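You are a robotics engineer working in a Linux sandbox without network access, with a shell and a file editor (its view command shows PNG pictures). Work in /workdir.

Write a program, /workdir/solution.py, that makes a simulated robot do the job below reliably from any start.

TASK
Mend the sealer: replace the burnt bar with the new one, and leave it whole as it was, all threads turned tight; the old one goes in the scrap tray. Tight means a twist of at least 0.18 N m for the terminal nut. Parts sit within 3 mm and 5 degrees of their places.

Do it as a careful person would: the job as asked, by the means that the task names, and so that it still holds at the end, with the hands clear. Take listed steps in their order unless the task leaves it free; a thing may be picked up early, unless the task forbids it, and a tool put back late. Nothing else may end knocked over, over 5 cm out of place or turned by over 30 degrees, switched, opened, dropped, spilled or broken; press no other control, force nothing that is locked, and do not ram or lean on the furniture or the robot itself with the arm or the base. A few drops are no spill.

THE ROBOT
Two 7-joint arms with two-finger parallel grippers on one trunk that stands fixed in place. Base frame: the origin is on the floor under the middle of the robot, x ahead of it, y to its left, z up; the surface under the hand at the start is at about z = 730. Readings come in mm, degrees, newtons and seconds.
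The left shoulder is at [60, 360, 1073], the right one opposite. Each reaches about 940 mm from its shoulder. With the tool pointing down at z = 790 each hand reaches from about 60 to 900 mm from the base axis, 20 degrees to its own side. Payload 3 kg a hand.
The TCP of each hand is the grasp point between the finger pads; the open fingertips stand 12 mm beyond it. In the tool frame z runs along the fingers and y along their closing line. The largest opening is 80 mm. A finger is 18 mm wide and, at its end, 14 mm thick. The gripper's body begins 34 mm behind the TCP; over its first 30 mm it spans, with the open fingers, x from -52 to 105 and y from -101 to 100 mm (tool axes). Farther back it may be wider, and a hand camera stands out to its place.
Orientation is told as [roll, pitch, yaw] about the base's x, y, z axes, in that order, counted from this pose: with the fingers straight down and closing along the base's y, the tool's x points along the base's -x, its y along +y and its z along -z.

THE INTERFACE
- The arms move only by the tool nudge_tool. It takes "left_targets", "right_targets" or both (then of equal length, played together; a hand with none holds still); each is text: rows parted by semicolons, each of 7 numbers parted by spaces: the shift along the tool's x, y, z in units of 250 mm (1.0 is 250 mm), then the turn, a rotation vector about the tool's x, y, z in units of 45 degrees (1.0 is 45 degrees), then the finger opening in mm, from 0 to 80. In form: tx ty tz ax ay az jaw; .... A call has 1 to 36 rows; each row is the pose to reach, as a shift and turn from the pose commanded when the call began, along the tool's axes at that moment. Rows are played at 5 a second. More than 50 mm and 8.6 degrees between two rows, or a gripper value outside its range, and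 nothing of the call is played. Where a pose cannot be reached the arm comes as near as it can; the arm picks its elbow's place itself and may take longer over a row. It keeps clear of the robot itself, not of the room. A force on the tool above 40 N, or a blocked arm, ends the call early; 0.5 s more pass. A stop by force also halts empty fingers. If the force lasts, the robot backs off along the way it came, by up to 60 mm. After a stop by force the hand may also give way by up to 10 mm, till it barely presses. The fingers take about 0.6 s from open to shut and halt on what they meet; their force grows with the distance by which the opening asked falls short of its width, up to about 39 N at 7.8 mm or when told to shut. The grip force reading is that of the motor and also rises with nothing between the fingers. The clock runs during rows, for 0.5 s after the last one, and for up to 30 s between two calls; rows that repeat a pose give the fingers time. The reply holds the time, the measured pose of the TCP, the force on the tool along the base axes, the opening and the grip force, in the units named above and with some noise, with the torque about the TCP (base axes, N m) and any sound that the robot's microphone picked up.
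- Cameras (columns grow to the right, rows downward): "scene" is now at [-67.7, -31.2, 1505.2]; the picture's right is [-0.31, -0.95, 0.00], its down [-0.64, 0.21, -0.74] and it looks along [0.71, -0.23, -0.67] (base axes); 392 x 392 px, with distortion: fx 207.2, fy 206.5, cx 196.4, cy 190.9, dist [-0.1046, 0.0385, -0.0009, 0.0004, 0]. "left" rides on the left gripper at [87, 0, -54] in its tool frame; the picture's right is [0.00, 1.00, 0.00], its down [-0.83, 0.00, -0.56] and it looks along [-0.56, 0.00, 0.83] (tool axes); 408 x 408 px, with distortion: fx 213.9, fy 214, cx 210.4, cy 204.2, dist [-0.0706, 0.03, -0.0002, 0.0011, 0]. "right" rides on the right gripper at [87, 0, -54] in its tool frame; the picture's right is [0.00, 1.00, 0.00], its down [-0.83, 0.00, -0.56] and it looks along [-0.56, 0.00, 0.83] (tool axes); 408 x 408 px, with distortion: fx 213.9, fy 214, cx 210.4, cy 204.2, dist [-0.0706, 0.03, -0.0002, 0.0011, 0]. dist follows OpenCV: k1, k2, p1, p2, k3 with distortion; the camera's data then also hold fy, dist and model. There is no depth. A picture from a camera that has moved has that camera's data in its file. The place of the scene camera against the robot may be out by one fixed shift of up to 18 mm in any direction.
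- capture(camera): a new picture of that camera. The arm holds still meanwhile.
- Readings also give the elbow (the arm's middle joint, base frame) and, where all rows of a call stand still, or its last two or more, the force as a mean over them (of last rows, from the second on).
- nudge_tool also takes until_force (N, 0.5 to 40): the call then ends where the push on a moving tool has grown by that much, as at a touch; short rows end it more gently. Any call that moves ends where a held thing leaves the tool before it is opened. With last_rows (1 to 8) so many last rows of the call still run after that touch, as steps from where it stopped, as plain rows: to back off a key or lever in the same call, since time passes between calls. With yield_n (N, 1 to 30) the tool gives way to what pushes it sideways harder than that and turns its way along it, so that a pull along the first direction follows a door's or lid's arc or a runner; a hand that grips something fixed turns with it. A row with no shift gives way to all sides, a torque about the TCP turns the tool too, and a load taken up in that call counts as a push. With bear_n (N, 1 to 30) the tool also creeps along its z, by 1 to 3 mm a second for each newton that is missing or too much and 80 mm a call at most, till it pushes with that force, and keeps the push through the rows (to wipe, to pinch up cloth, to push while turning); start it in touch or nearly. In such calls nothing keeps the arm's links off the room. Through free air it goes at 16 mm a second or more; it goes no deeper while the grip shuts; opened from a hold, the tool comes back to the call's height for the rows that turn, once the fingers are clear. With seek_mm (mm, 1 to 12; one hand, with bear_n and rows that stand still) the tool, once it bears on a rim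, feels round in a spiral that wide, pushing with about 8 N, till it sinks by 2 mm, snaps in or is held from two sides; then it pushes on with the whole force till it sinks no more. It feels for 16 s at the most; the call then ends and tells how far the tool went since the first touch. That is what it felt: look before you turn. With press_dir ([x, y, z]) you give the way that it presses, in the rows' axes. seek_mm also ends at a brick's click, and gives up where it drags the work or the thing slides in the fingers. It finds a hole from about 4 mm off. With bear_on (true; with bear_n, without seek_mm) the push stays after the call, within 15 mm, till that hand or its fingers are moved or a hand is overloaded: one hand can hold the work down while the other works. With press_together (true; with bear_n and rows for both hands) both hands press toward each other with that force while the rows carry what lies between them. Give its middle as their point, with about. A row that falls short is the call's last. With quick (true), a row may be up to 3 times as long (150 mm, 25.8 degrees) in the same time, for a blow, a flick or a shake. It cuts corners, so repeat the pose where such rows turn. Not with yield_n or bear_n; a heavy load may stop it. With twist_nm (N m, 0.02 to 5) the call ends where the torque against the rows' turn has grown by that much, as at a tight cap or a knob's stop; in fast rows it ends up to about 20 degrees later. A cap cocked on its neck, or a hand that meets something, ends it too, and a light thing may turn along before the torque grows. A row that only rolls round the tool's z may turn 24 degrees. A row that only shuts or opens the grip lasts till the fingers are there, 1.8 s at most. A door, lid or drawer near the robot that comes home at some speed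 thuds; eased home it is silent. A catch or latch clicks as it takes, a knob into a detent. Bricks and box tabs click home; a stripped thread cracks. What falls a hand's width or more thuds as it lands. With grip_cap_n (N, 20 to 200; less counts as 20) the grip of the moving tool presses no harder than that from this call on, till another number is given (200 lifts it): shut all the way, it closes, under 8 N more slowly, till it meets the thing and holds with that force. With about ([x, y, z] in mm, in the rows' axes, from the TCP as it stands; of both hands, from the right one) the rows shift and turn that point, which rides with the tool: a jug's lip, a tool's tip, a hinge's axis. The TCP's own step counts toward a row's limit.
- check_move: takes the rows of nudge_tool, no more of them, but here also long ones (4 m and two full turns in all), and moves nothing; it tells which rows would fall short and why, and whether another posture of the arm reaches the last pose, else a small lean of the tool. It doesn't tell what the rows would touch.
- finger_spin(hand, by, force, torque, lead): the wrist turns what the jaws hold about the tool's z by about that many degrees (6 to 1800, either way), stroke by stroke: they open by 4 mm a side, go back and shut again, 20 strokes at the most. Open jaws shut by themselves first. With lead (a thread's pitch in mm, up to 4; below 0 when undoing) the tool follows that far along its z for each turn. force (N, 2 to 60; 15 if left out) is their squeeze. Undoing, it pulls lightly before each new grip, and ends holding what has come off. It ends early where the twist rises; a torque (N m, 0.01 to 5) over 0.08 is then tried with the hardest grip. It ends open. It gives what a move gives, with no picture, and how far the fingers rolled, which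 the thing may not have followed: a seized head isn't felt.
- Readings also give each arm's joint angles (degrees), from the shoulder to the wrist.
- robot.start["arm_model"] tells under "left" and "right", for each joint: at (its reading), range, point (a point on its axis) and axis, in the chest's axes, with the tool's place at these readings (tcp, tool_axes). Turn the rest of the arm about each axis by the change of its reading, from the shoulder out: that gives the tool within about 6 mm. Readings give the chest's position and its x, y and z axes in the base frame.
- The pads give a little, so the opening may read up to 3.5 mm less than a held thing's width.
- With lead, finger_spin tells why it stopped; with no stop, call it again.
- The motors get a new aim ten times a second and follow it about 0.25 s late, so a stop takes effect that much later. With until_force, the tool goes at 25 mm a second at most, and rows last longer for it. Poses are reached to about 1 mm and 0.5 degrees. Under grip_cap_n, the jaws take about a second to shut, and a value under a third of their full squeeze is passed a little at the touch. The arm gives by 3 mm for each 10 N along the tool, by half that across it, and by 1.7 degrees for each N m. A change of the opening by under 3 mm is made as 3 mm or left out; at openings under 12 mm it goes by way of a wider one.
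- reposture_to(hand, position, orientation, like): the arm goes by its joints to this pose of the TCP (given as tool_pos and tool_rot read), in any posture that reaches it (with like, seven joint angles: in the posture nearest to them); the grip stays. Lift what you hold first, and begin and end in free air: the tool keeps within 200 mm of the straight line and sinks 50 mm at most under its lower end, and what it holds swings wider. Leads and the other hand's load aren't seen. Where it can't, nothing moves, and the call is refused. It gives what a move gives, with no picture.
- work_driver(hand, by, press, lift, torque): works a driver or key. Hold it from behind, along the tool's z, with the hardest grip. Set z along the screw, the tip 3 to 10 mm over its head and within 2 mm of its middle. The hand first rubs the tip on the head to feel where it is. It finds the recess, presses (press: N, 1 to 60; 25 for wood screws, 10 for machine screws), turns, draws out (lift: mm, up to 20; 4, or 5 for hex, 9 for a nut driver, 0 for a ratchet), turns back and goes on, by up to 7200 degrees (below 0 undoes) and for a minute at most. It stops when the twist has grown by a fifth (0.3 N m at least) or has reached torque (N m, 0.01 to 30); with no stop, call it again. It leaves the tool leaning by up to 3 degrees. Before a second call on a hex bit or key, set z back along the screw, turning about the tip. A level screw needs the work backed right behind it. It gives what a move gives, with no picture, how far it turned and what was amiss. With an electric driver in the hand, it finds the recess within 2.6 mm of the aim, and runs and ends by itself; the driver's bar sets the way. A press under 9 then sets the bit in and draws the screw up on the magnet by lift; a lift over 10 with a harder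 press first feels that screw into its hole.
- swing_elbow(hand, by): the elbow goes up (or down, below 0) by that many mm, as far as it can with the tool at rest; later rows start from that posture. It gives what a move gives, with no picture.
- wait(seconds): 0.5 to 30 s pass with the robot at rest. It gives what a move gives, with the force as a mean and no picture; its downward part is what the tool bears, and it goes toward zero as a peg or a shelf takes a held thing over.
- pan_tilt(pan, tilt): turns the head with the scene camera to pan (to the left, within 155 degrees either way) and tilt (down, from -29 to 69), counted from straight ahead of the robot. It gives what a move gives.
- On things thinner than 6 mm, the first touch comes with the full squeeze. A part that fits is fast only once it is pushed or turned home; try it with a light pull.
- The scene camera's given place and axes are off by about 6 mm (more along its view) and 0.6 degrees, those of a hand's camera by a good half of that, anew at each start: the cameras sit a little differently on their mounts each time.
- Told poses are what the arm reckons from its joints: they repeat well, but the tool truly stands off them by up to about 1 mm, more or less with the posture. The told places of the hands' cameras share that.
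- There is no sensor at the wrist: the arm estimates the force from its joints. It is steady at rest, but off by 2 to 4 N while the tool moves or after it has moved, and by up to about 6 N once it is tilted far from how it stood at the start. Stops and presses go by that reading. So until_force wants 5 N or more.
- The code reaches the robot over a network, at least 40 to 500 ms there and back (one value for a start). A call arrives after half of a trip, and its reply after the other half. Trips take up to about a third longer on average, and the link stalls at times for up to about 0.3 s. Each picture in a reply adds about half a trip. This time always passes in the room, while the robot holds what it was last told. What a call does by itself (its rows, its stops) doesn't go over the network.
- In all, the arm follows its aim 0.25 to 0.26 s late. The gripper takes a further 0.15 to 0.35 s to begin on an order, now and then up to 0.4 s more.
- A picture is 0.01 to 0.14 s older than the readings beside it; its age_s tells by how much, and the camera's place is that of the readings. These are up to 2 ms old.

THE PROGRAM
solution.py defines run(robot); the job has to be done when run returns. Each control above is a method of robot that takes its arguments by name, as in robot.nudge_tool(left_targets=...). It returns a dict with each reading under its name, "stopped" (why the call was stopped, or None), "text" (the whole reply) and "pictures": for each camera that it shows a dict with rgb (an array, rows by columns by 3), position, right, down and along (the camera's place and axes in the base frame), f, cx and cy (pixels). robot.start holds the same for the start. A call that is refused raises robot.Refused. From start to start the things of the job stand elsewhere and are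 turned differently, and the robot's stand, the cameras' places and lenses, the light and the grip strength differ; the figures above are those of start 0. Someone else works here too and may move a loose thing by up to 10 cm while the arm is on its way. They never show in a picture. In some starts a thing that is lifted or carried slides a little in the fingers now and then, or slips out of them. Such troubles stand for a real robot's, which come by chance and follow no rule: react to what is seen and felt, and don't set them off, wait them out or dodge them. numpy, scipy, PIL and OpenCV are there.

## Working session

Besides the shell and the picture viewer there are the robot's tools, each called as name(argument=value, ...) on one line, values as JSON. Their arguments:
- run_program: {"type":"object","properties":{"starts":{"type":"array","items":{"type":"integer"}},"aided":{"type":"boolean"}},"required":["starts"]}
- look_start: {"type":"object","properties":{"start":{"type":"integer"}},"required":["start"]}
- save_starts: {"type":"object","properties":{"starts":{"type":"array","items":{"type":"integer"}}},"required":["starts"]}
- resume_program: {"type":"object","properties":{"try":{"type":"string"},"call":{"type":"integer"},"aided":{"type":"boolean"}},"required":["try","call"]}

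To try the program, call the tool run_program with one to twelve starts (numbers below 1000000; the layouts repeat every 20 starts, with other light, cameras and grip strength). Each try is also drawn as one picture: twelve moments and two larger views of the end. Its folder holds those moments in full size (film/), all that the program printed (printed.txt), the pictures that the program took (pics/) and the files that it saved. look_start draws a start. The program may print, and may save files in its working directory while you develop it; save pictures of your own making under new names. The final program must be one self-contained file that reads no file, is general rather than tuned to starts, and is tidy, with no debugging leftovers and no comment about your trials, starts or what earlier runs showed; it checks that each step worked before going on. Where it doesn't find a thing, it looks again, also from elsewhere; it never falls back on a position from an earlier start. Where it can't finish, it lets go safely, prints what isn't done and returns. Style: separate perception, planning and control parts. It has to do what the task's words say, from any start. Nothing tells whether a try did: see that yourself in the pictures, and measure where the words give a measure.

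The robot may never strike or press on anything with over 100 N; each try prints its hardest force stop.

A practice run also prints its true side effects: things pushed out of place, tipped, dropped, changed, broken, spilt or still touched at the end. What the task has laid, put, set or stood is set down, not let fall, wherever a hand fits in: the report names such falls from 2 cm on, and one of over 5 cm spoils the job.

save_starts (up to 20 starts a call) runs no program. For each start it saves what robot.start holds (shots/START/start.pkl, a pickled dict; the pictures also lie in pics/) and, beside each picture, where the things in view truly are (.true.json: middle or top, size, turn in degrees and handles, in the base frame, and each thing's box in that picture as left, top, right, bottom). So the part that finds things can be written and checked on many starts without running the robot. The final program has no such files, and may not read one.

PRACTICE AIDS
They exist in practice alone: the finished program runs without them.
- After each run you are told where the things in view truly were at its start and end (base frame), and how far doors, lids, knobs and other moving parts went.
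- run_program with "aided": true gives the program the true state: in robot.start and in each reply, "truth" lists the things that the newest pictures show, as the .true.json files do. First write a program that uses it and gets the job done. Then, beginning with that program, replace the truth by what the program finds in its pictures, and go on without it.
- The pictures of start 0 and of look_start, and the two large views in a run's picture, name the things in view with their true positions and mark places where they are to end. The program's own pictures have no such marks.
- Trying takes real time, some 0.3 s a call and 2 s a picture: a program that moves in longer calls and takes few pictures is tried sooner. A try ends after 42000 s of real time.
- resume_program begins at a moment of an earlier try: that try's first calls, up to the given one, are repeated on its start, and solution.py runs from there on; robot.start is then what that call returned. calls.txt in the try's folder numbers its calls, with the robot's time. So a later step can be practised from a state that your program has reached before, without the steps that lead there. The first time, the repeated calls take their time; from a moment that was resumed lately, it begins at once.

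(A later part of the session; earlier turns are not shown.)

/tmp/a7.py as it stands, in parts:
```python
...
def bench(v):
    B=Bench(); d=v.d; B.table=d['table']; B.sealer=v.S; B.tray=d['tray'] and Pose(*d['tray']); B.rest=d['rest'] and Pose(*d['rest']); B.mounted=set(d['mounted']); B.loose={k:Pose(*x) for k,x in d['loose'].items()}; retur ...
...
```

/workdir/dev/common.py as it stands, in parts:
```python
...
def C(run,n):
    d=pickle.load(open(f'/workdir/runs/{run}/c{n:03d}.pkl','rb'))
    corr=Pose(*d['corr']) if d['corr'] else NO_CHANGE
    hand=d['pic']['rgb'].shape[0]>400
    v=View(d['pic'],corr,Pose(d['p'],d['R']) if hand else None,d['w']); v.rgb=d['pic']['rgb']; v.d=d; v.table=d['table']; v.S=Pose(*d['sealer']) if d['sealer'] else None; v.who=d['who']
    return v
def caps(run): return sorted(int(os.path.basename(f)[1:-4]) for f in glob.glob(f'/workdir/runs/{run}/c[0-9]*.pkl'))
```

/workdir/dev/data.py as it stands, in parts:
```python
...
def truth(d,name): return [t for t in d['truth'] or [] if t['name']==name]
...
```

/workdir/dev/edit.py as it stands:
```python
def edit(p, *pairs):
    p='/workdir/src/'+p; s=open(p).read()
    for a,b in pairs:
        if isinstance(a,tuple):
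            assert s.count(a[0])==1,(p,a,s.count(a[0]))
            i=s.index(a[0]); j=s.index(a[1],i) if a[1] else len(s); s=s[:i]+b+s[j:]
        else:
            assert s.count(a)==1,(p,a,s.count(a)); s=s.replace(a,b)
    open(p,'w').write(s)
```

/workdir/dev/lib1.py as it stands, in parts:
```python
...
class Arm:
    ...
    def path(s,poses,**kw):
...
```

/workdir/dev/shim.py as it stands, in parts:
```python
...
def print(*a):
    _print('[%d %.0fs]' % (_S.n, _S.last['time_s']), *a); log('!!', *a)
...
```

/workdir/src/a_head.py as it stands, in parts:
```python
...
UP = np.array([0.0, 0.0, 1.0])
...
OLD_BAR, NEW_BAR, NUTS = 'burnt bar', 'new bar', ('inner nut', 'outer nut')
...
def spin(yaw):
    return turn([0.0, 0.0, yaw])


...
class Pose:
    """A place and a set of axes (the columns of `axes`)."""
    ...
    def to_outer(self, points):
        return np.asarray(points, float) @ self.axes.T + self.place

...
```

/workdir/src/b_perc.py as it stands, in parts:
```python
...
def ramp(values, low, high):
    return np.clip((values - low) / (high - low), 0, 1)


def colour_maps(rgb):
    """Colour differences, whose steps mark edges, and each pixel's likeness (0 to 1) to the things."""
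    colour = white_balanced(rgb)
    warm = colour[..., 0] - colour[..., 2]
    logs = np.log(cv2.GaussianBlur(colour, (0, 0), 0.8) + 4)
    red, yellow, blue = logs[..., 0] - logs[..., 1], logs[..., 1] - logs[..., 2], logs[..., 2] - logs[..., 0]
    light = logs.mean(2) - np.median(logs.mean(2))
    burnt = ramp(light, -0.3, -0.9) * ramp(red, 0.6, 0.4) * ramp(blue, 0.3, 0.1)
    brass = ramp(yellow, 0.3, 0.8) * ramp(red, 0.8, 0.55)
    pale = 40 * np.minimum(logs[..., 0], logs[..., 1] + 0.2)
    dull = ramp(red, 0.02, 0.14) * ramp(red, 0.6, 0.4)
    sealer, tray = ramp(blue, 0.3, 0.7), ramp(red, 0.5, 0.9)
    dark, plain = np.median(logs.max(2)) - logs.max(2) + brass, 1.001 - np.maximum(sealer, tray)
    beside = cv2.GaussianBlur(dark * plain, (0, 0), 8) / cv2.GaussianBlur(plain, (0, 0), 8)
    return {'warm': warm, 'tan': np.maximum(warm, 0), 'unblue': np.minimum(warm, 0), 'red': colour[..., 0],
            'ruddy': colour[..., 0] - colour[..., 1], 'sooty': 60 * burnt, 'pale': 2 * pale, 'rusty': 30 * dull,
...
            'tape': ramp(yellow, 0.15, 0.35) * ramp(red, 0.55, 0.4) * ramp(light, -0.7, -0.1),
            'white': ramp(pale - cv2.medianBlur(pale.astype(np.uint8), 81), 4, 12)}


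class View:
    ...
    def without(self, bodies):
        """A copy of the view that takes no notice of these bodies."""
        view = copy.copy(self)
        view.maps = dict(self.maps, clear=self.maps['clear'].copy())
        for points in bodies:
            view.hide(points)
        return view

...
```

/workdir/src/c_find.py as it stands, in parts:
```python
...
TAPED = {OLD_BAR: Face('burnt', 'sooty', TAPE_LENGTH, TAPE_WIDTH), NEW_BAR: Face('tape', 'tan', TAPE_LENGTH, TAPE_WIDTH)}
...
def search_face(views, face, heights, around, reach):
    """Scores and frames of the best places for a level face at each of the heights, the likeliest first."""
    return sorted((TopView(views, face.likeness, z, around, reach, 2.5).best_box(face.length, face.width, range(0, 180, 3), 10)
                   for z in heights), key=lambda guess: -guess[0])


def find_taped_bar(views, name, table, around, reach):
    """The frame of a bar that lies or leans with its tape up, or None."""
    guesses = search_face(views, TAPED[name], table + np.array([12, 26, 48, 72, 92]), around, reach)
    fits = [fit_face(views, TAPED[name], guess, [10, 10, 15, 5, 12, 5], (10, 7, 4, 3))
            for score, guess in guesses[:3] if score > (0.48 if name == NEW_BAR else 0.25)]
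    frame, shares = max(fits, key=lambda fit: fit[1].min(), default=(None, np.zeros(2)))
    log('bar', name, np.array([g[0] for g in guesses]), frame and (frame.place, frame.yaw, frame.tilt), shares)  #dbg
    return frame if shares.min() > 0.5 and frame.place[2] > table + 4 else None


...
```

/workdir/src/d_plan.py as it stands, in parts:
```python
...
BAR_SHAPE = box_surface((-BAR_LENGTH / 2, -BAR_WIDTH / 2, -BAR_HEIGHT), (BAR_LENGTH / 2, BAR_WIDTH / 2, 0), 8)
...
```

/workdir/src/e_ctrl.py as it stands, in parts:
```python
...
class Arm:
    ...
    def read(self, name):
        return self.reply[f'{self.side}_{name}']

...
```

```bash
cd /workdir; python3 - <<'E'
import sys; sys.path.insert(0,'dev')
from edit import edit
edit('b_perc.py',
("burnt = ramp(light, -0.3, -0.9) * ramp(red, 0.6, 0.4) * ramp(blue, 0.3, 0.1)","burnt = ramp(light, -0.4, -0.9) * ramp(red, 0.02, 0.14) * ramp(red, 0.65, 0.45)"),
("ramp(yellow, 0.15, 0.35) * ramp(red, 0.55, 0.4) * ramp(light, -0.7, -0.1)","ramp(yellow, 0.15, 0.35) * ramp(yellow - red, 0.04, 0.14)"))
edit('c_find.py',("if score > (0.48 if name == NEW_BAR else 0.25)]","if score > 0.35]"))
E
cat > /tmp/a9.py <<'E'
exec(open('/tmp/a7.py').read().split("if __name__")[0])
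log=lambda *a:None
from multiprocessing import Pool
def one(job):
    run,ns=job; views=[C(run,n) for n in ns]; B=bench(views[0]); mid=B.sealer.place+150*B.front; out=f'{run[4:]} {ns[0]:3d}'
    for name in (OLD_BAR,NEW_BAR):
        T=[t for v in views for t in truth(v.d,name)]
        if not T or views[0].d['load']==name: out+=' |'+' '*48; continue
        t=T[0]; P=Pose(np.array(t['centre'])+5*UP,spin(t['yaw']))
        H=B.table+np.array([12,26,48,72,92])
        s=search_face(views,TAPED[name],H,mid,400)[0]
        fs=search_face([v.without([P.to_outer(BAR_SHAPE*[1,1.3,1])]) for v in views],TAPED[name],H,mid,400)[0]
        f=find_taped_bar(views,name,B.table,mid,400)
        out+=' | z%d %.2f false %.2f '%(P.place[2],s[0],fs[0])+(str((f.place-P.place).round().astype(int))+' t%d'%f.tilt if f else 'None').ljust(26)
    return out
jobs=[]
for s in (20,21,22,26,27,28,30,32,33):
    run=f'021_start{s}'; ns=[n for n in caps(run) if 'survey' in C(run,n).who]
    jobs+=[(run,ns[k:k+3]) for k in (0,3,6) if len(ns)>k+2]
with Pool(os.cpu_count()) as p: print('\n'.join(p.map(one,jobs)))
E
nproc; time python3 /tmp/a9.py
```

```text
2
start20  31 | z804 0.68 false 0.42 [ 0 -1 -5] t5              | z752 0.76 false 0.24 [ 0 -1  1] t1             
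start20 113 | z753 0.73 false 0.40 [ 1 -4 -3] t14             | z752 0.76 false 0.25 [ 1 -1  1] t2             
start20 123 | z753 0.73 false 0.42 [ 1 -3 -3] t16             | z752 0.76 false 0.23 [1 0 0] t2                
start21  31 | z804 0.64 false 0.31 [-1 -1 -5] t5              | z752 0.81 false 0.25 [0 0 1] t1                
start21 124 | z744 0.81 false 0.32 [-1 -1 -1] t3              | z752 0.81 false 0.26 [0 0 0] t1                
start21 186 | z744 0.81 false 0.31 [-1 -1 -1] t1              | z804 0.90 false 0.25 [ 0  0 -1] t1             
start22  32 | z804 0.66 false 0.30 [-1  0 -2] t8              | z752 0.79 false 0.27 [0 0 2] t1                
start22 125 | z744 0.89 false 0.30 [ 1  0 -1] t0              | z752 0.79 false 0.28 [0 0 2] t1                
start22 438 | z744 0.87 false 0.30 [ 1  1 -1] t3              | z804 0.86 false 0.28 [0 1 1] t0                
start26  31 | z804 0.71 false 0.24 [ 0  1 -4] t4              | z752 0.80 false 0.26 [0 0 1] t0                
start26 114 | z804 0.73 false 0.25 [ 1  2 -7] t26             | z752 0.80 false 0.26 [0 0 1] t0                
start27  31 | z804 0.74 false 0.23 [ 0  1 -2] t3              | z752 0.76 false 0.17 [0 0 1] t0                
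start27 119 | z744 0.84 false 0.23 [-1 -2 -5] t4              | z752 0.75 false 0.18 [0 0 0] t0                
start27 421 | z744 0.83 false 0.24 [-1 -2 -4] t2              | z804 0.85 false 0.17 [ 0  0 -2] t0             
start28  31 | z804 0.76 false 0.25 [ 1 -1 -2] t5              | z752 0.78 false 0.15 [ 1 -1  0] t0             
start28 117 | z744 0.85 false 0.27 [ 0 -2 -4] t3              | z752 0.76 false 0.19 [ 1 -1  0] t0             
start28 137 | z744 0.84 false 0.26 [-1 -2 -2] t3              | z747 0.19 false 0.19 None                      
start30  32 | z804 0.73 false 0.22 [-1 -1 -2] t2              | z752 0.80 false 0.12 [ 0  0 -1] t0             
start30 117 | z744 0.84 false 0.23 [ 0 -2 -2] t1              | z752 0.80 false 0.11 [ 1  0 -1] t1             
start30 401 | z744 0.85 false 0.25 [ 0 -2 -2] t2              | z804 0.85 false 0.11 [ 0 -1  0] t1             
start32  32 | z804 0.68 false 0.36 [ 0  0 -4] t1              | z752 0.78 false 0.24 [0 0 1] t0                
start32 120 | z744 0.82 false 0.35 [ 0  1 -2] t6              | z752 0.78 false 0.23 [0 0 0] t1                
start32 293 | z744 0.81 false 0.36 [ 0  0 -3] t7              | z804 0.88 false 0.24 [ 1  0 -1] t1             
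start33  32 | z804 0.73 false 0.39 [-2 -1 -4] t3              | z752 0.77 false 0.29 [-1  0  2] t1             
start33 123 | z744 0.81 false 0.39 [-2 -2 -2] t3              | z752 0.78 false 0.27 [-1  0  2] t1             
start33 426 | z744 0.81 false 0.41 [-2 -2 -2] t4              | z804 0.87 false 0.28 [-1  0 -1] t1             
real	2m1.544s
user	3m23.667s
sys	0m4.777s
```

```bash
cd /workdir; wc -l src/*.py; cat src/a_head.py src/b_perc.py
```

```text
  146 src/a_head.py
  238 src/b_perc.py
  202 src/c_find.py
  249 src/d_plan.py
  184 src/e_ctrl.py
  414 src/f_job.py
 1433 total
"""Mend the bag sealer: take off both terminal nuts, lay the burnt bar in the scrap tray,
set the new bar on the studs and screw the nuts tight again.

Lengths are in mm, angles in degrees, forces in N. The right arm works, the left one stands aside.
The file has four parts: perception, planning, control, and the job itself.
"""
import collections
import copy
import itertools

import cv2
import numpy as np
from scipy import ndimage, optimize
from scipy.spatial.transform import Rotation

# Sizes of the parts. Heights on the sealer count from the table.
STUD_SPACING = 200.0
BODY_TOP, BED_TOP, STUD_TOP = 60.0, 64.0, 86.0
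BED_LENGTH, BED_WIDTH = 240.0, 32.0
BAR_LENGTH, BAR_WIDTH, BAR_HEIGHT = 230.0, 24.0, 10.0
TAPE_LENGTH, TAPE_WIDTH = 170.0, 23.4
NUT_HEIGHT, NUT_WIDTH, RING_RADIUS = 15.0, 27.0, 8.85
RIM_HEIGHT, BOSS_WIDTH = 10.0, 19.0
NUT_TOP = BED_TOP + BAR_HEIGHT + NUT_HEIGHT
TRAY_LENGTH, TRAY_WIDTH, TRAY_RIM, TRAY_FLOOR, TRAY_WALL = 270.0, 75.0, 22.0, 4.0, 3.0
REST_HEIGHT = 12.0
PITCH, THREAD_LENGTH = 1.0, 5.6
TABLE_ROUGHLY = 730.0

# The hand.
FINGERTIP = 12.0
NUT_OPENING, BAR_OPENING = 44.0, 40.0
SHOULDER = np.array([60.0, -360.0])

UP = np.array([0.0, 0.0, 1.0])
FINGERS_DOWN = np.diag([-1.0, 1.0, -1.0])
OLD_BAR, NEW_BAR, NUTS = 'burnt bar', 'new bar', ('inner nut', 'outer nut')


class Setback(Exception):
    """A step went wrong in a way that a fresh look and another try may mend."""


class Failed(Exception):
    """The job cannot go on."""


def turn(vector):
    """Rotation matrix of a rotation vector in degrees."""
    return Rotation.from_rotvec(np.radians(vector)).as_matrix()


def turn_vector(matrix):
    return np.degrees(Rotation.from_matrix(matrix).as_rotvec())


def spin(yaw):
    return turn([0.0, 0.0, yaw])


def hand_axes(yaw, roll=0.0, pitch=0.0):
    """Tool axes with the fingers down, leant by roll and pitch and then turned by yaw."""
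    return Rotation.from_euler('xyz', [roll, pitch, yaw], degrees=True).as_matrix() @ FINGERS_DOWN


def heading(vector):
    return float(np.degrees(np.arctan2(vector[1], vector[0])))


def wrap(angle, period=360.0, about=0.0):
    """The equal angle that lies nearest to `about`."""
    return (angle - about + period / 2) % period - period / 2 + about


def unit(vector):
    return vector / np.linalg.norm(vector, axis=-1, keepdims=True)


def at_height(point, z):
    return np.array([point[0], point[1], z], float)


def apart(a, b):
    """Level distance of two points."""
    return float(np.hypot(a[0] - b[0], a[1] - b[1]))


class Pose:
    """A place and a set of axes (the columns of `axes`)."""

    def __init__(self, place, axes):
        self.place, self.axes = np.array(place, float), np.array(axes, float)

    def __matmul__(self, other):
        return Pose(self.to_outer(other.place), self.axes @ other.axes)

    def inverse(self):
        return Pose(-self.place @ self.axes, self.axes.T)

    def to_outer(self, points):
        return np.asarray(points, float) @ self.axes.T + self.place

    def to_inner(self, points):
        return (np.asarray(points, float) - self.place) @ self.axes

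    def varied(self, change):
        """Shifted along and turned about its own axes by the six numbers of `change`."""
        return self @ Pose(change[:3], turn(change[3:6]))

    def shifted(self, shift):
        return Pose(self.place + shift, self.axes)

    def raised(self, rise):
        return self.shifted(rise * UP)

    def backed(self, distance):
        return self.shifted(-distance * self.axes[:, 2])

    def turned(self, vector, about=(0.0, 0.0, 0.0)):
        """Turned about its own axes round one of its points."""
        return self @ Pose(about - turn(vector) @ about, turn(vector))

    @property
    def yaw(self):
        return heading(self.axes[:, 0])

    @property
    def tilt(self):
        return float(np.degrees(np.arccos(np.clip(self.axes[2, 2], -1, 1))))


NO_CHANGE = Pose(np.zeros(3), np.eye(3))


def circle(width, z=0.0, count=12):
    return np.array([spin(angle) @ (width / 2, 0, z) for angle in np.arange(count) * 360 / count])


NUT_RIM = np.vstack([circle(NUT_WIDTH + 0.6, z) for z in (0, -RIM_HEIGHT)])
NUT_BOSS = np.vstack([circle(BOSS_WIDTH, z) for z in (-RIM_HEIGHT, -NUT_HEIGHT)])
NUT_SHAPE = np.vstack([NUT_RIM, NUT_BOSS])


def mean_pose(poses):
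    return Pose(np.mean([pose.place for pose in poses], 0),
                Rotation.from_matrix([pose.axes for pose in poses]).mean().as_matrix())


# ============================================================================ perception

BLEED = 0.4


def white_balanced(rgb):
    """The picture as floats, scaled so that its commonest tint (the table's) is grey."""
    image = rgb.astype(np.float32)
    pixels = cv2.GaussianBlur(image, (0, 0), 1.5)[::4, ::4].reshape(-1, 3) + 4
    pixels = pixels[(pixels.min(1) > 20) & (pixels.max(1) < 250)]
    tints, grey = np.log(pixels / pixels[:, 1:2]), np.zeros(3)
    for spread in (0.5, 0.35, 0.25, 0.2):
        near = np.linalg.norm(tints - grey, axis=1) < spread
        if near.sum() > 50:
            grey = np.median(tints[near], axis=0)
    return image / np.exp(grey).astype(np.float32)


def camera_pose(picture):
    axes = np.array([picture['right'], picture['down'], picture['along']], float).T
    return Pose(picture['position'], Rotation.from_matrix(axes).as_matrix())


def ramp(values, low, high):
    return np.clip((values - low) / (high - low), 0, 1)


def colour_maps(rgb):
    """Colour differences, whose steps mark edges, and each pixel's likeness (0 to 1) to the things."""
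    colour = white_balanced(rgb)
    warm = colour[..., 0] - colour[..., 2]
    logs = np.log(cv2.GaussianBlur(colour, (0, 0), 0.8) + 4)
    red, yellow, blue = logs[..., 0] - logs[..., 1], logs[..., 1] - logs[..., 2], logs[..., 2] - logs[..., 0]
    light = logs.mean(2) - np.median(logs.mean(2))
    burnt = ramp(light, -0.4, -0.9) * ramp(red, 0.02, 0.14) * ramp(red, 0.65, 0.45)
    brass = ramp(yellow, 0.3, 0.8) * ramp(red, 0.8, 0.55)
    pale = 40 * np.minimum(logs[..., 0], logs[..., 1] + 0.2)
    dull = ramp(red, 0.02, 0.14) * ramp(red, 0.6, 0.4)
    sealer, tray = ramp(blue, 0.3, 0.7), ramp(red, 0.5, 0.9)
    dark, plain = np.median(logs.max(2)) - logs.max(2) + brass, 1.001 - np.maximum(sealer, tray)
    beside = cv2.GaussianBlur(dark * plain, (0, 0), 8) / cv2.GaussianBlur(plain, (0, 0), 8)
    return {'warm': warm, 'tan': np.maximum(warm, 0), 'unblue': np.minimum(warm, 0), 'red': colour[..., 0],
            'ruddy': colour[..., 0] - colour[..., 1], 'sooty': 60 * burnt, 'pale': 2 * pale, 'rusty': 30 * dull,
            'dark': plain * dark + (1 - plain) * (beside - 0.2), 'clear': np.ones_like(light),
            'brass': brass, 'sealer': sealer, 'tray': tray, 'burnt': burnt, 'dull': dull,
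            'tape': ramp(yellow, 0.15, 0.35) * ramp(yellow - red, 0.04, 0.14),
            'white': ramp(pale - cv2.medianBlur(pale.astype(np.uint8), 81), 4, 12)}


class View:
    """A picture, its colour maps, and the camera that took it."""

    def __init__(self, picture, correction=NO_CHANGE, tool=None, opening=80.0):
        self.told = camera_pose(picture)
        self.camera = self.told @ correction
        self.tool = tool
        self.focal = np.array([picture['f'], picture.get('fy', picture['f'])], float)
        self.centre = np.array([picture['cx'], picture['cy']], float)
        self.distortion = np.array(picture.get('dist', np.zeros(5)), float)
        self.maps = colour_maps(np.asarray(picture['rgb']))
        if tool is not None:
            gap = opening / 2
            for side in (-1, 1):
                self.hide(tool.to_outer([(x, side * y, z) for x in (-12, 12) for y, z in
                                         ((gap, 14), (gap + 17, 14), (gap, -14), (gap + 5, -40), (gap + 45, -40))]))
            self.maps['clear'][int(self.project(tool.to_outer([[30.0, 0.0, -34.0]]))[0, 1]):] = 0

    def hide(self, points):
        """Take no notice of what a body round these points covers."""
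        cv2.fillConvexPoly(self.maps['clear'], cv2.convexHull(self.project(points).astype(np.int32)), 0)

    def without(self, bodies):
        """A copy of the view that takes no notice of these bodies."""
        view = copy.copy(self)
        view.maps = dict(self.maps, clear=self.maps['clear'].copy())
        for points in bodies:
            view.hide(points)
        return view

    def project(self, points, camera=None):
        local = (camera or self.camera).to_inner(points)
        x, y = np.moveaxis(np.clip(local[..., :2] / np.maximum(local[..., 2:], 1e-3), -2.5, 2.5), -1, 0)
        k1, k2, p1, p2, k3 = self.distortion
        r2 = x * x + y * y
        radial = 1 + r2 * (k1 + r2 * (k2 + r2 * k3))
        bent = np.stack([x * radial + 2 * p1 * x * y + p2 * (r2 + 2 * x * x),
                         y * radial + 2 * p2 * x * y + p1 * (r2 + 2 * y * y)], -1)
        return bent * self.focal + self.centre

    def pick(self, name, pixels):
        pixels = np.asarray(pixels, float)
        return ndimage.map_coordinates(self.maps[name], [pixels[..., 1], pixels[..., 0]], order=1)

    def shows(self, pixels):
        return self.pick('clear', pixels) > 0.99


def mean_map(views, name, points):
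    """A map's mean, over the views that show them, at points of the room. Zero where none does."""
    total, count = 0.0, 0
    for view in views:
        pixels = view.project(points)
        shown = view.shows(pixels)
        total, count = total + shown * view.pick(name, pixels), count + shown
    return total / np.maximum(count, 1)


class TopView:
    """One map of several views, as it falls on the level plane at height z."""

    def __init__(self, views, name, z, around, reach, cell):
        steps = np.arange(-reach, reach + cell / 2, cell)
        self.cell = cell
        self.points = np.stack(np.meshgrid(around[0] + steps, around[1] + steps, [z], indexing='ij'), -1)[:, :, 0]
        self.values = mean_map(views, name, self.points).astype(np.float32)

    def offsets(self, reach):
        steps = np.arange(-int(reach / self.cell), int(reach / self.cell) + 1) * self.cell
        return np.meshgrid(steps, steps, indexing='ij')

    def cover(self, eye, points, reach=27.0):
        """The stencil of a convex body that stands at the middle of the plane, as seen from the eye."""
        middle, half = self.points.mean((0, 1)), int(reach / self.cell)
        flat = eye + (points - eye) * (middle[2] - eye[2]) / (points[:, 2:] - eye[2])
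        corners = np.round(16 * ((flat - middle)[:, 1::-1] / self.cell + half)).astype(np.int32)
        return cv2.fillConvexPoly(np.zeros((2 * half + 1,) * 2, np.uint8), cv2.convexHull(corners), 1, shift=4) > 0

    def weighed(self, stencil):
        return cv2.filter2D(self.values, -1, stencil.astype(np.float32), borderType=cv2.BORDER_CONSTANT)

    def response(self, inside, outside):
        """Mean of the values under one stencil less their mean under another."""
        return self.weighed(inside / inside.sum() - outside / outside.sum())

    def best_box(self, length, width, yaws, margin, sign=1):
        """Score and pose of the box that holds most of the values and has least of them round it."""
        x, y = self.offsets(length / 2 + width / 2 + margin)
        best = (-np.inf, None)
        for yaw in yaws:
            c, s = np.cos(np.radians(yaw)), np.sin(np.radians(yaw))
            beyond = np.maximum(abs(x * c + y * s) - length / 2, abs(y * c - x * s) - width / 2)
            score = sign * self.response(beyond <= 0, (beyond > 0) & (beyond < margin))
            peak = np.unravel_index(np.argmax(score), score.shape)
            if score[peak] > best[0]:
                best = (float(score[peak]), Pose(self.points[peak], spin(yaw)))
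        return best

    def spots(self, radius, gap, least):
        """Scores and places of the discs that stand out from their surroundings, clearest first."""
        distance = np.hypot(*self.offsets(radius + gap + 5))
        score = self.response(distance < radius, (distance > radius + gap) & (distance < radius + gap + 5))
        peaks = (score == ndimage.maximum_filter(score, int(2.5 * radius / self.cell))) & (score > least)
        return sorted(zip(score[peaks], self.points[peaks]), key=lambda spot: -spot[0])


def ring_outline(eye):
    outward = circle(2, count=36)
    return outward * RING_RADIUS, outward


def box_outline(length, width, depth=0.0, corner=2.0):
    """The silhouette of a box whose top is centred on the origin, seen from `eye`."""
    def outline(eye):
        points, outward = [], []
        for axis, half, span, count in ((0, length / 2, width, 12), (1, width / 2, length, 40)):
            for out in (np.eye(3)[axis], -np.eye(3)[axis]):
                run = np.linspace(corner - span / 2, span / 2 - corner, count)[:, None] * np.cross(UP, out)
                points.append(out * half + run - UP * depth * (eye @ out > half))
                outward.append(np.tile(out, (count, 1)))
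        return np.vstack(points), np.vstack(outward)
    return outline


class Edges:
    """Where a colour map falls most steeply near each point of an outline."""

    def __init__(self, view, name, outline, pose, reach):
        points, outward = outline(pose.to_inner(view.camera.place))
        pixels = view.project(pose.to_outer(points))
        along = unit(view.project(pose.to_outer(points + 0.2 * np.cross(UP, outward))) - pixels + 1e-9)
        across = along[:, ::-1] * [1, -1]
        scale = ((view.project(pose.to_outer(points + 0.2 * outward)) - pixels) * across).sum(1)
        across *= np.sign(scale)[:, None]
        steps = np.arange(-reach - 2, reach + 2.1, 0.5)
        line = pixels[:, None] + steps[:, None] * across[:, None]
        shown = view.shows(line)
        profile = np.mean([view.pick(name, line + k * along[:, None]) for k in (-1, 0, 1)], 0)
        fall = -ndimage.gaussian_filter1d(profile, 2.0, axis=1, order=1, mode='nearest')
        fall = np.where(ndimage.minimum_filter1d(shown, 7, axis=1), fall, -np.inf)[:, 3:-3]
        rows, peak = np.arange(len(points)), 1 + fall[:, 1:-1].argmax(1)
        before, here, after = (fall[rows, peak + k] for k in (-1, 0, 1))
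        visible = shown[:, abs(steps) <= 4].all(1)
        found = visible & (here >= before) & (here >= after) & (here > 0.6) & np.isfinite(before + after)
        before, here, after = before[found], here[found], after[found]
        offset = steps[3:-3][peak[found]] + 0.25 * (before - after) / np.minimum(before - 2 * here + after, -1e-6)
        self.view, self.points, self.across = view, points[found], across[found]
        self.pixels = pixels[found] + offset[:, None] * self.across
        telling = outward[:, :2] ** 2 * abs(scale)[:, None]
        self.telling, self.expected = telling[found], telling[visible].sum(0)

    def misfit(self, pose, bleed=0.0, camera=None):
        """Pixels by which the outline at a pose, widened by the colours' bleed, misses the edges."""
        pixels = self.view.project(pose.to_outer(self.points), camera)
        return ((pixels - self.pixels) * self.across).sum(1) + bleed


def fitting_shares(edges, misfits):
    """How much of an outline's ends, and how much of its sides, lies on its edges."""
    telling = np.vstack([each.telling for each in edges])
    return telling[abs(misfits) < 1.2].sum(0) / np.maximum(sum(each.expected for each in edges), 0.3)


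def solve(misfit, slack, start=None, noise=0.4):
    """Robust least squares of pixel misfits. `slack` is how far each unknown may be from zero."""
    slack = np.asarray(slack, float)
    values = np.zeros(len(slack)) if start is None else start.copy()
    free = np.flatnonzero(slack)
    for tolerance in (4.0, 2.0, 1.0, 0.8, 0.8):
        base = misfit(values)
        slopes = np.stack([(misfit(values + 0.01 * np.eye(len(slack))[k]) - base) / 0.01 for k in free], 1)
        weights = 1 / (1 + (base / tolerance) ** 2) / noise ** 2
        normal = slopes.T * weights @ slopes + np.diag(slack[free] ** -2)
        values[free] -= np.linalg.solve(normal, slopes.T * weights @ base + values[free] / slack[free] ** 2)
    return values


def fit_outline(views, name, outline, guess, slack, reaches=(7, 4, 3)):
    """Move a pose till its outline lies on the pictures' edges. Gives it with the shares that fit."""
    change = np.zeros(7)
    for reach in reaches:
        edges = [Edges(view, name, outline, guess.varied(change), reach) for view in views]

        def misfit(values):
            return np.concatenate([each.misfit(guess.varied(values), values[6]) for each in edges])
        change = solve(misfit, [*slack, BLEED], change)
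    return guess.varied(change), fitting_shares(edges, misfit(change))
```

```bash
cd /workdir; cat src/c_find.py
```

```text
def find_rings(view, z, around, reach):
    """Centres of the nuts' brass rings that show on the plane at height z, clearest first."""
    return [place for _, place in TopView([view], 'brass', z, around, reach, 1.5).spots(RING_RADIUS, 2, 0.3)]


def fit_ring(view, centre, height_slack):
    pose, shares = fit_outline([view], 'warm', ring_outline, Pose(centre, np.eye(3)), [5, 5, height_slack, 0, 0, 0])
    return pose.place if shares.min() > 0.6 else None


def sight_ring(view, near, reach=45.0):
    """The edges of the brass ring that shows nearest to a point, or None."""
    for centre in sorted(find_rings(view, near[2], near, reach), key=lambda centre: apart(centre, near)):
        centre = fit_ring(view, centre, 6)
        if centre is not None:
            return Edges(view, 'warm', ring_outline, Pose(centre, np.eye(3)), 3)
    return None


def locate_ring(views, near, reach=30.0):
    """The centre of a level ring that two or more views show near a point, or None."""
    edges = [each for each in (sight_ring(view, near, reach) for view in views) if each]

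    def misfit(values):
        return np.concatenate([each.misfit(Pose(near + values[:3], np.eye(3)), values[3]) for each in edges])
    if len(edges) < 2:
        return None
    slack = [20, 20, 20, BLEED]
    values = solve(misfit, slack, solve(misfit, slack))
    return near + values[:3] if fitting_shares(edges, misfit(values)).min() > 0.6 else None


def find_dark_spots(views, z, around, reach):
    """Scores and places of the dark spots of a nut's size that the views show at height z."""
    disc = cv2.getStructuringElement(cv2.MORPH_ELLIPSE, (27, 27))
    total, count = 0.0, 0
    for view in views:
        top = TopView([view], 'dark', z, around, reach, 1.5)
        shown = view.shows(view.project(top.points))
        depth = cv2.morphologyEx(cv2.GaussianBlur(top.values, (0, 0), 1.5), cv2.MORPH_TOPHAT, disc)
        total, count = total + shown * np.minimum(depth, 0.6), count + shown
    top.values = (total / np.maximum(count, 1.5)).astype(np.float32)
    return top.spots(10, 8, 0.12)


def nut_attitudes(floor):
    """Frames of a nut that rests on a point: on either face, leaning on its boss, or on its rim."""
    for yaw, tilt in [(0, 0), (0, 180), *itertools.product(range(0, 360, 10), (51, 90))]:
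        frame = Pose(floor, spin(yaw) @ turn([0, tilt, 0])).backed(-NUT_HEIGHT / 2)
        yield frame.raised(floor[2] - frame.to_outer(NUT_SHAPE)[:, 2].min())


def match_nut(views, floor, reach):
    """Score and frame of the nut that best explains close views of the level ground round a point."""
    tops = [[TopView([view], name, floor[2] + 10, floor, reach + 27, 0.75) for name in ('dark', 'brass')] for view in views]
    best = (-np.inf, None)
    for frame in nut_attitudes(floor):
        score = 0.0
        for view, (dark, brass) in zip(views, tops):
            eye = view.camera.place
            body = dark.cover(eye, frame.to_outer(NUT_RIM)) | dark.cover(eye, frame.to_outer(NUT_BOSS))
            ring = dark.cover(eye, frame.to_outer(circle(2 * RING_RADIUS))) & (frame.to_inner(eye)[2] > 15)
            inner, outer = (ndimage.distance_transform_edt(side) * dark.cell for side in (body, ~body))
            score += dark.response(body & (inner < 4), ~body & (outer < 3))
            score += (brass.weighed(2.0 * ring - body) - 0.4 * ring.sum()) / body.sum()
        score = np.where(np.hypot(*dark.offsets(reach + 27)) < reach, score, -np.inf) / len(views)
        peak = np.unravel_index(np.argmax(score), score.shape)
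        if score[peak] > best[0]:
            best = (float(score[peak]), frame.shifted(at_height(dark.points[peak] - floor, 0)))
    return best


def calibrate(sightings, centres):
    """Adjust the hand camera's mount and the nuts' centres together, so that all sightings agree.

    A sighting is the number of a nut and the edges of its ring in one picture. Gives the correction
    of the mount, the centres, and the share of the edges that fit.
    """
    def moved(values, k):
        return centres[k] + [values[7 + 2 * k], values[8 + 2 * k], 0]

    def misfit(values):
        return np.concatenate([edges.misfit(Pose(moved(values, k), np.eye(3)), values[6], edges.view.told.varied(values))
                               for k, edges in sightings])
    slack = [5, 5, 8, 0.5, 0.5, 0.5, BLEED] + [20] * 2 * len(centres)
    values = solve(misfit, slack, solve(misfit, slack))
    return NO_CHANGE.varied(values), [moved(values, k) for k in range(len(centres))], np.mean(abs(misfit(values)) < 1)


def sealer_between(inner, outer):
    """The sealer's frame: on the middle of its bed, x from the hinge toward the free end."""
    return Pose((inner + outer) / 2 - (NUT_TOP - BED_TOP) * UP, spin(heading(outer - inner)))


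def find_blue(view, table, around, reach):
    """Middle of the biggest blue thing of a sealer's size, or None."""
    top = TopView([view], 'sealer', table + BODY_TOP / 2, around, reach, 4.0)
    score, pose = top.best_box(330, 100, range(0, 180, 15), 30)
    return pose.place if score > 0.2 else None


def find_sealer_by_nuts(view, table, around):
    """The sealer's frame from two rings at the studs' spacing that have its blue body under them."""
    flanks = [(x, y, -4) for x in range(-100, 101, 20) for y in (-30, 30)]
    hinge = [(x, y, -4) for x in (-145, -160, -175) for y in (-30, 30)]
    best = (0.8, None)
    for inner, outer in itertools.permutations(find_rings(view, table + NUT_TOP, around, 320), 2):
        if abs(apart(inner, outer) - STUD_SPACING) < 14:
            frame = sealer_between(inner, outer)
            score = sum(np.mean(mean_map([view], 'sealer', frame.to_outer(points)) > 0.5) for points in (flanks, hinge))
            best = max(best, (score, frame), key=lambda pair: pair[0])
    return best[1]


def fit_bed(views, guess):
    """The sealer's frame from the outline of its grey bed, first by colour and then by brightness, or None."""
    outline, slack = box_outline(BED_LENGTH, BED_WIDTH, BED_TOP - BODY_TOP), [4, 4, 0, 0, 0, 2]
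    rough, coloured = fit_outline(views, 'unblue', outline, guess, slack, (12, 6))
    frame, shares = fit_outline(views, 'red', outline, rough, slack, (3, 3))
    log('bed', (frame.place - guess.place)[:2], frame.yaw - guess.yaw, frame.place, coloured, shares)  #dbg
    return frame if shares.min() > 0.5 and coloured.min() > 0.2 else None


def find_sealer_by_bed(views, last):
    """The sealer's rough frame from the grey bed on its blue body, looked for round its last frame."""
    top = TopView(views, 'sealer', last.place[2], last.place, 280, 2.0)
    score, pose = top.best_box(BED_LENGTH, BED_WIDTH, last.yaw + np.arange(-30, 31, 2), 14, sign=-1)
    return pose if score > 0.35 else None


def fit_tray(views, guess):
    """The scrap tray's frame, on the middle of its rim, or None if it isn't near the guess."""
    pose, shares = fit_outline(views, 'ruddy', box_outline(TRAY_LENGTH, TRAY_WIDTH, TRAY_RIM, corner=10), guess,
                               [10, 10, 0, 0, 0, 4], (10, 5, 3))
    log('tray', pose.place, pose.yaw, shares)  #dbg
    return pose if shares.min() > 0.4 else None


def find_tray(views, table, around, reach):
    top = TopView(views, 'tray', table + TRAY_RIM / 2, around, reach, 3.0)
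    score, guess = top.best_box(TRAY_LENGTH, TRAY_WIDTH + 8, range(0, 180, 4), 15)
    log('tray score', score)  #dbg
    return fit_tray(views, guess.raised(TRAY_RIM / 2)) if score > 0.3 else None


# A face of a bar: the map that shows it, the map in which its edges are sharpest, and its size.
Face = collections.namedtuple('Face', 'likeness edges length width')
TAPED = {OLD_BAR: Face('burnt', 'sooty', TAPE_LENGTH, TAPE_WIDTH), NEW_BAR: Face('tape', 'tan', TAPE_LENGTH, TAPE_WIDTH)}
BARE = {name: [Face(likeness, edges, BAR_LENGTH, width) for width in (BAR_WIDTH, BAR_HEIGHT)]
        for name, likeness, edges in ((OLD_BAR, 'dull', 'rusty'), (NEW_BAR, 'white', 'pale'))}


def fit_face(views, face, guess, slack, reaches):
    """The frame on the middle of a bar's face, and the shares of its outline that fit."""
    return fit_outline(views, face.edges, box_outline(face.length, face.width), guess, slack, reaches)


def search_face(views, face, heights, around, reach):
    """Scores and frames of the best places for a level face at each of the heights, the likeliest first."""
    return sorted((TopView(views, face.likeness, z, around, reach, 2.5).best_box(face.length, face.width, range(0, 180, 3), 10)
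                   for z in heights), key=lambda guess: -guess[0])


def find_taped_bar(views, name, table, around, reach):
    """The frame of a bar that lies or leans with its tape up, or None."""
    guesses = search_face(views, TAPED[name], table + np.array([12, 26, 48, 72, 92]), around, reach)
    fits = [fit_face(views, TAPED[name], guess, [10, 10, 15, 5, 12, 5], (10, 7, 4, 3))
            for score, guess in guesses[:3] if score > 0.35]
    frame, shares = max(fits, key=lambda fit: fit[1].min(), default=(None, np.zeros(2)))
    log('bar', name, np.array([g[0] for g in guesses]), frame and (frame.place, frame.yaw, frame.tilt), shares)  #dbg
    return frame if shares.min() > 0.5 and frame.place[2] > table + 4 else None


def find_bare_bar(views, name, table, around, reach):
    """The rough frame of a bar that shows only its metal, as if it lay tape up, or None."""
    score, frame = search_face(views, BARE[name][0]._replace(width=18), table + np.array([14, 26]), around, reach)[0]
    log('bare bar', name, score, frame.place, frame.yaw)  #dbg
    return frame if score > 0.25 else None


def fit_bar(views, name, face, table):
    """A bar's frame from views along it, given the rough frame of the face that is up, or None."""
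    def tape_seen(bar):
        points = [(x, y, 0) for x in range(-80, 81, 8) for y in (-6, 0, 6)]
        facing = [view for view in views if bar.to_inner(view.camera.place)[2] > 0]
        return np.mean(mean_map(facing, TAPED[name].likeness, bar.to_outer(points)))
    slack, reaches = [6, 6, 8, 2, 5, 3], (16, 8, 4, 3)
    frame, shares = fit_face(views, TAPED[name], face, slack, reaches)
    log('taped', frame.place - face.place, frame.yaw, frame.tilt, shares, tape_seen(frame))  #dbg
    if shares[1] > 0.6 and tape_seen(frame) > 0.6:
        return frame
    for bare in BARE[name]:
        depth = BAR_WIDTH + BAR_HEIGHT - bare.width
        frame, shares = fit_face(views, bare, face.raised(max(table + depth - face.place[2], 0)), slack, reaches)
        log('bare', bare.width, frame.place - face.place, frame.yaw, frame.tilt, shares)  #dbg
        if shares[1] > 0.6 and frame.place[2] > table + depth - 5:
            middle = frame.backed(depth / 2)
            rolls = (180,) if bare.width == BAR_WIDTH else (90, -90)
            return max((middle.turned([roll, 0, 0]).backed(-BAR_HEIGHT / 2) for roll in rolls), key=tape_seen)
    return None
```

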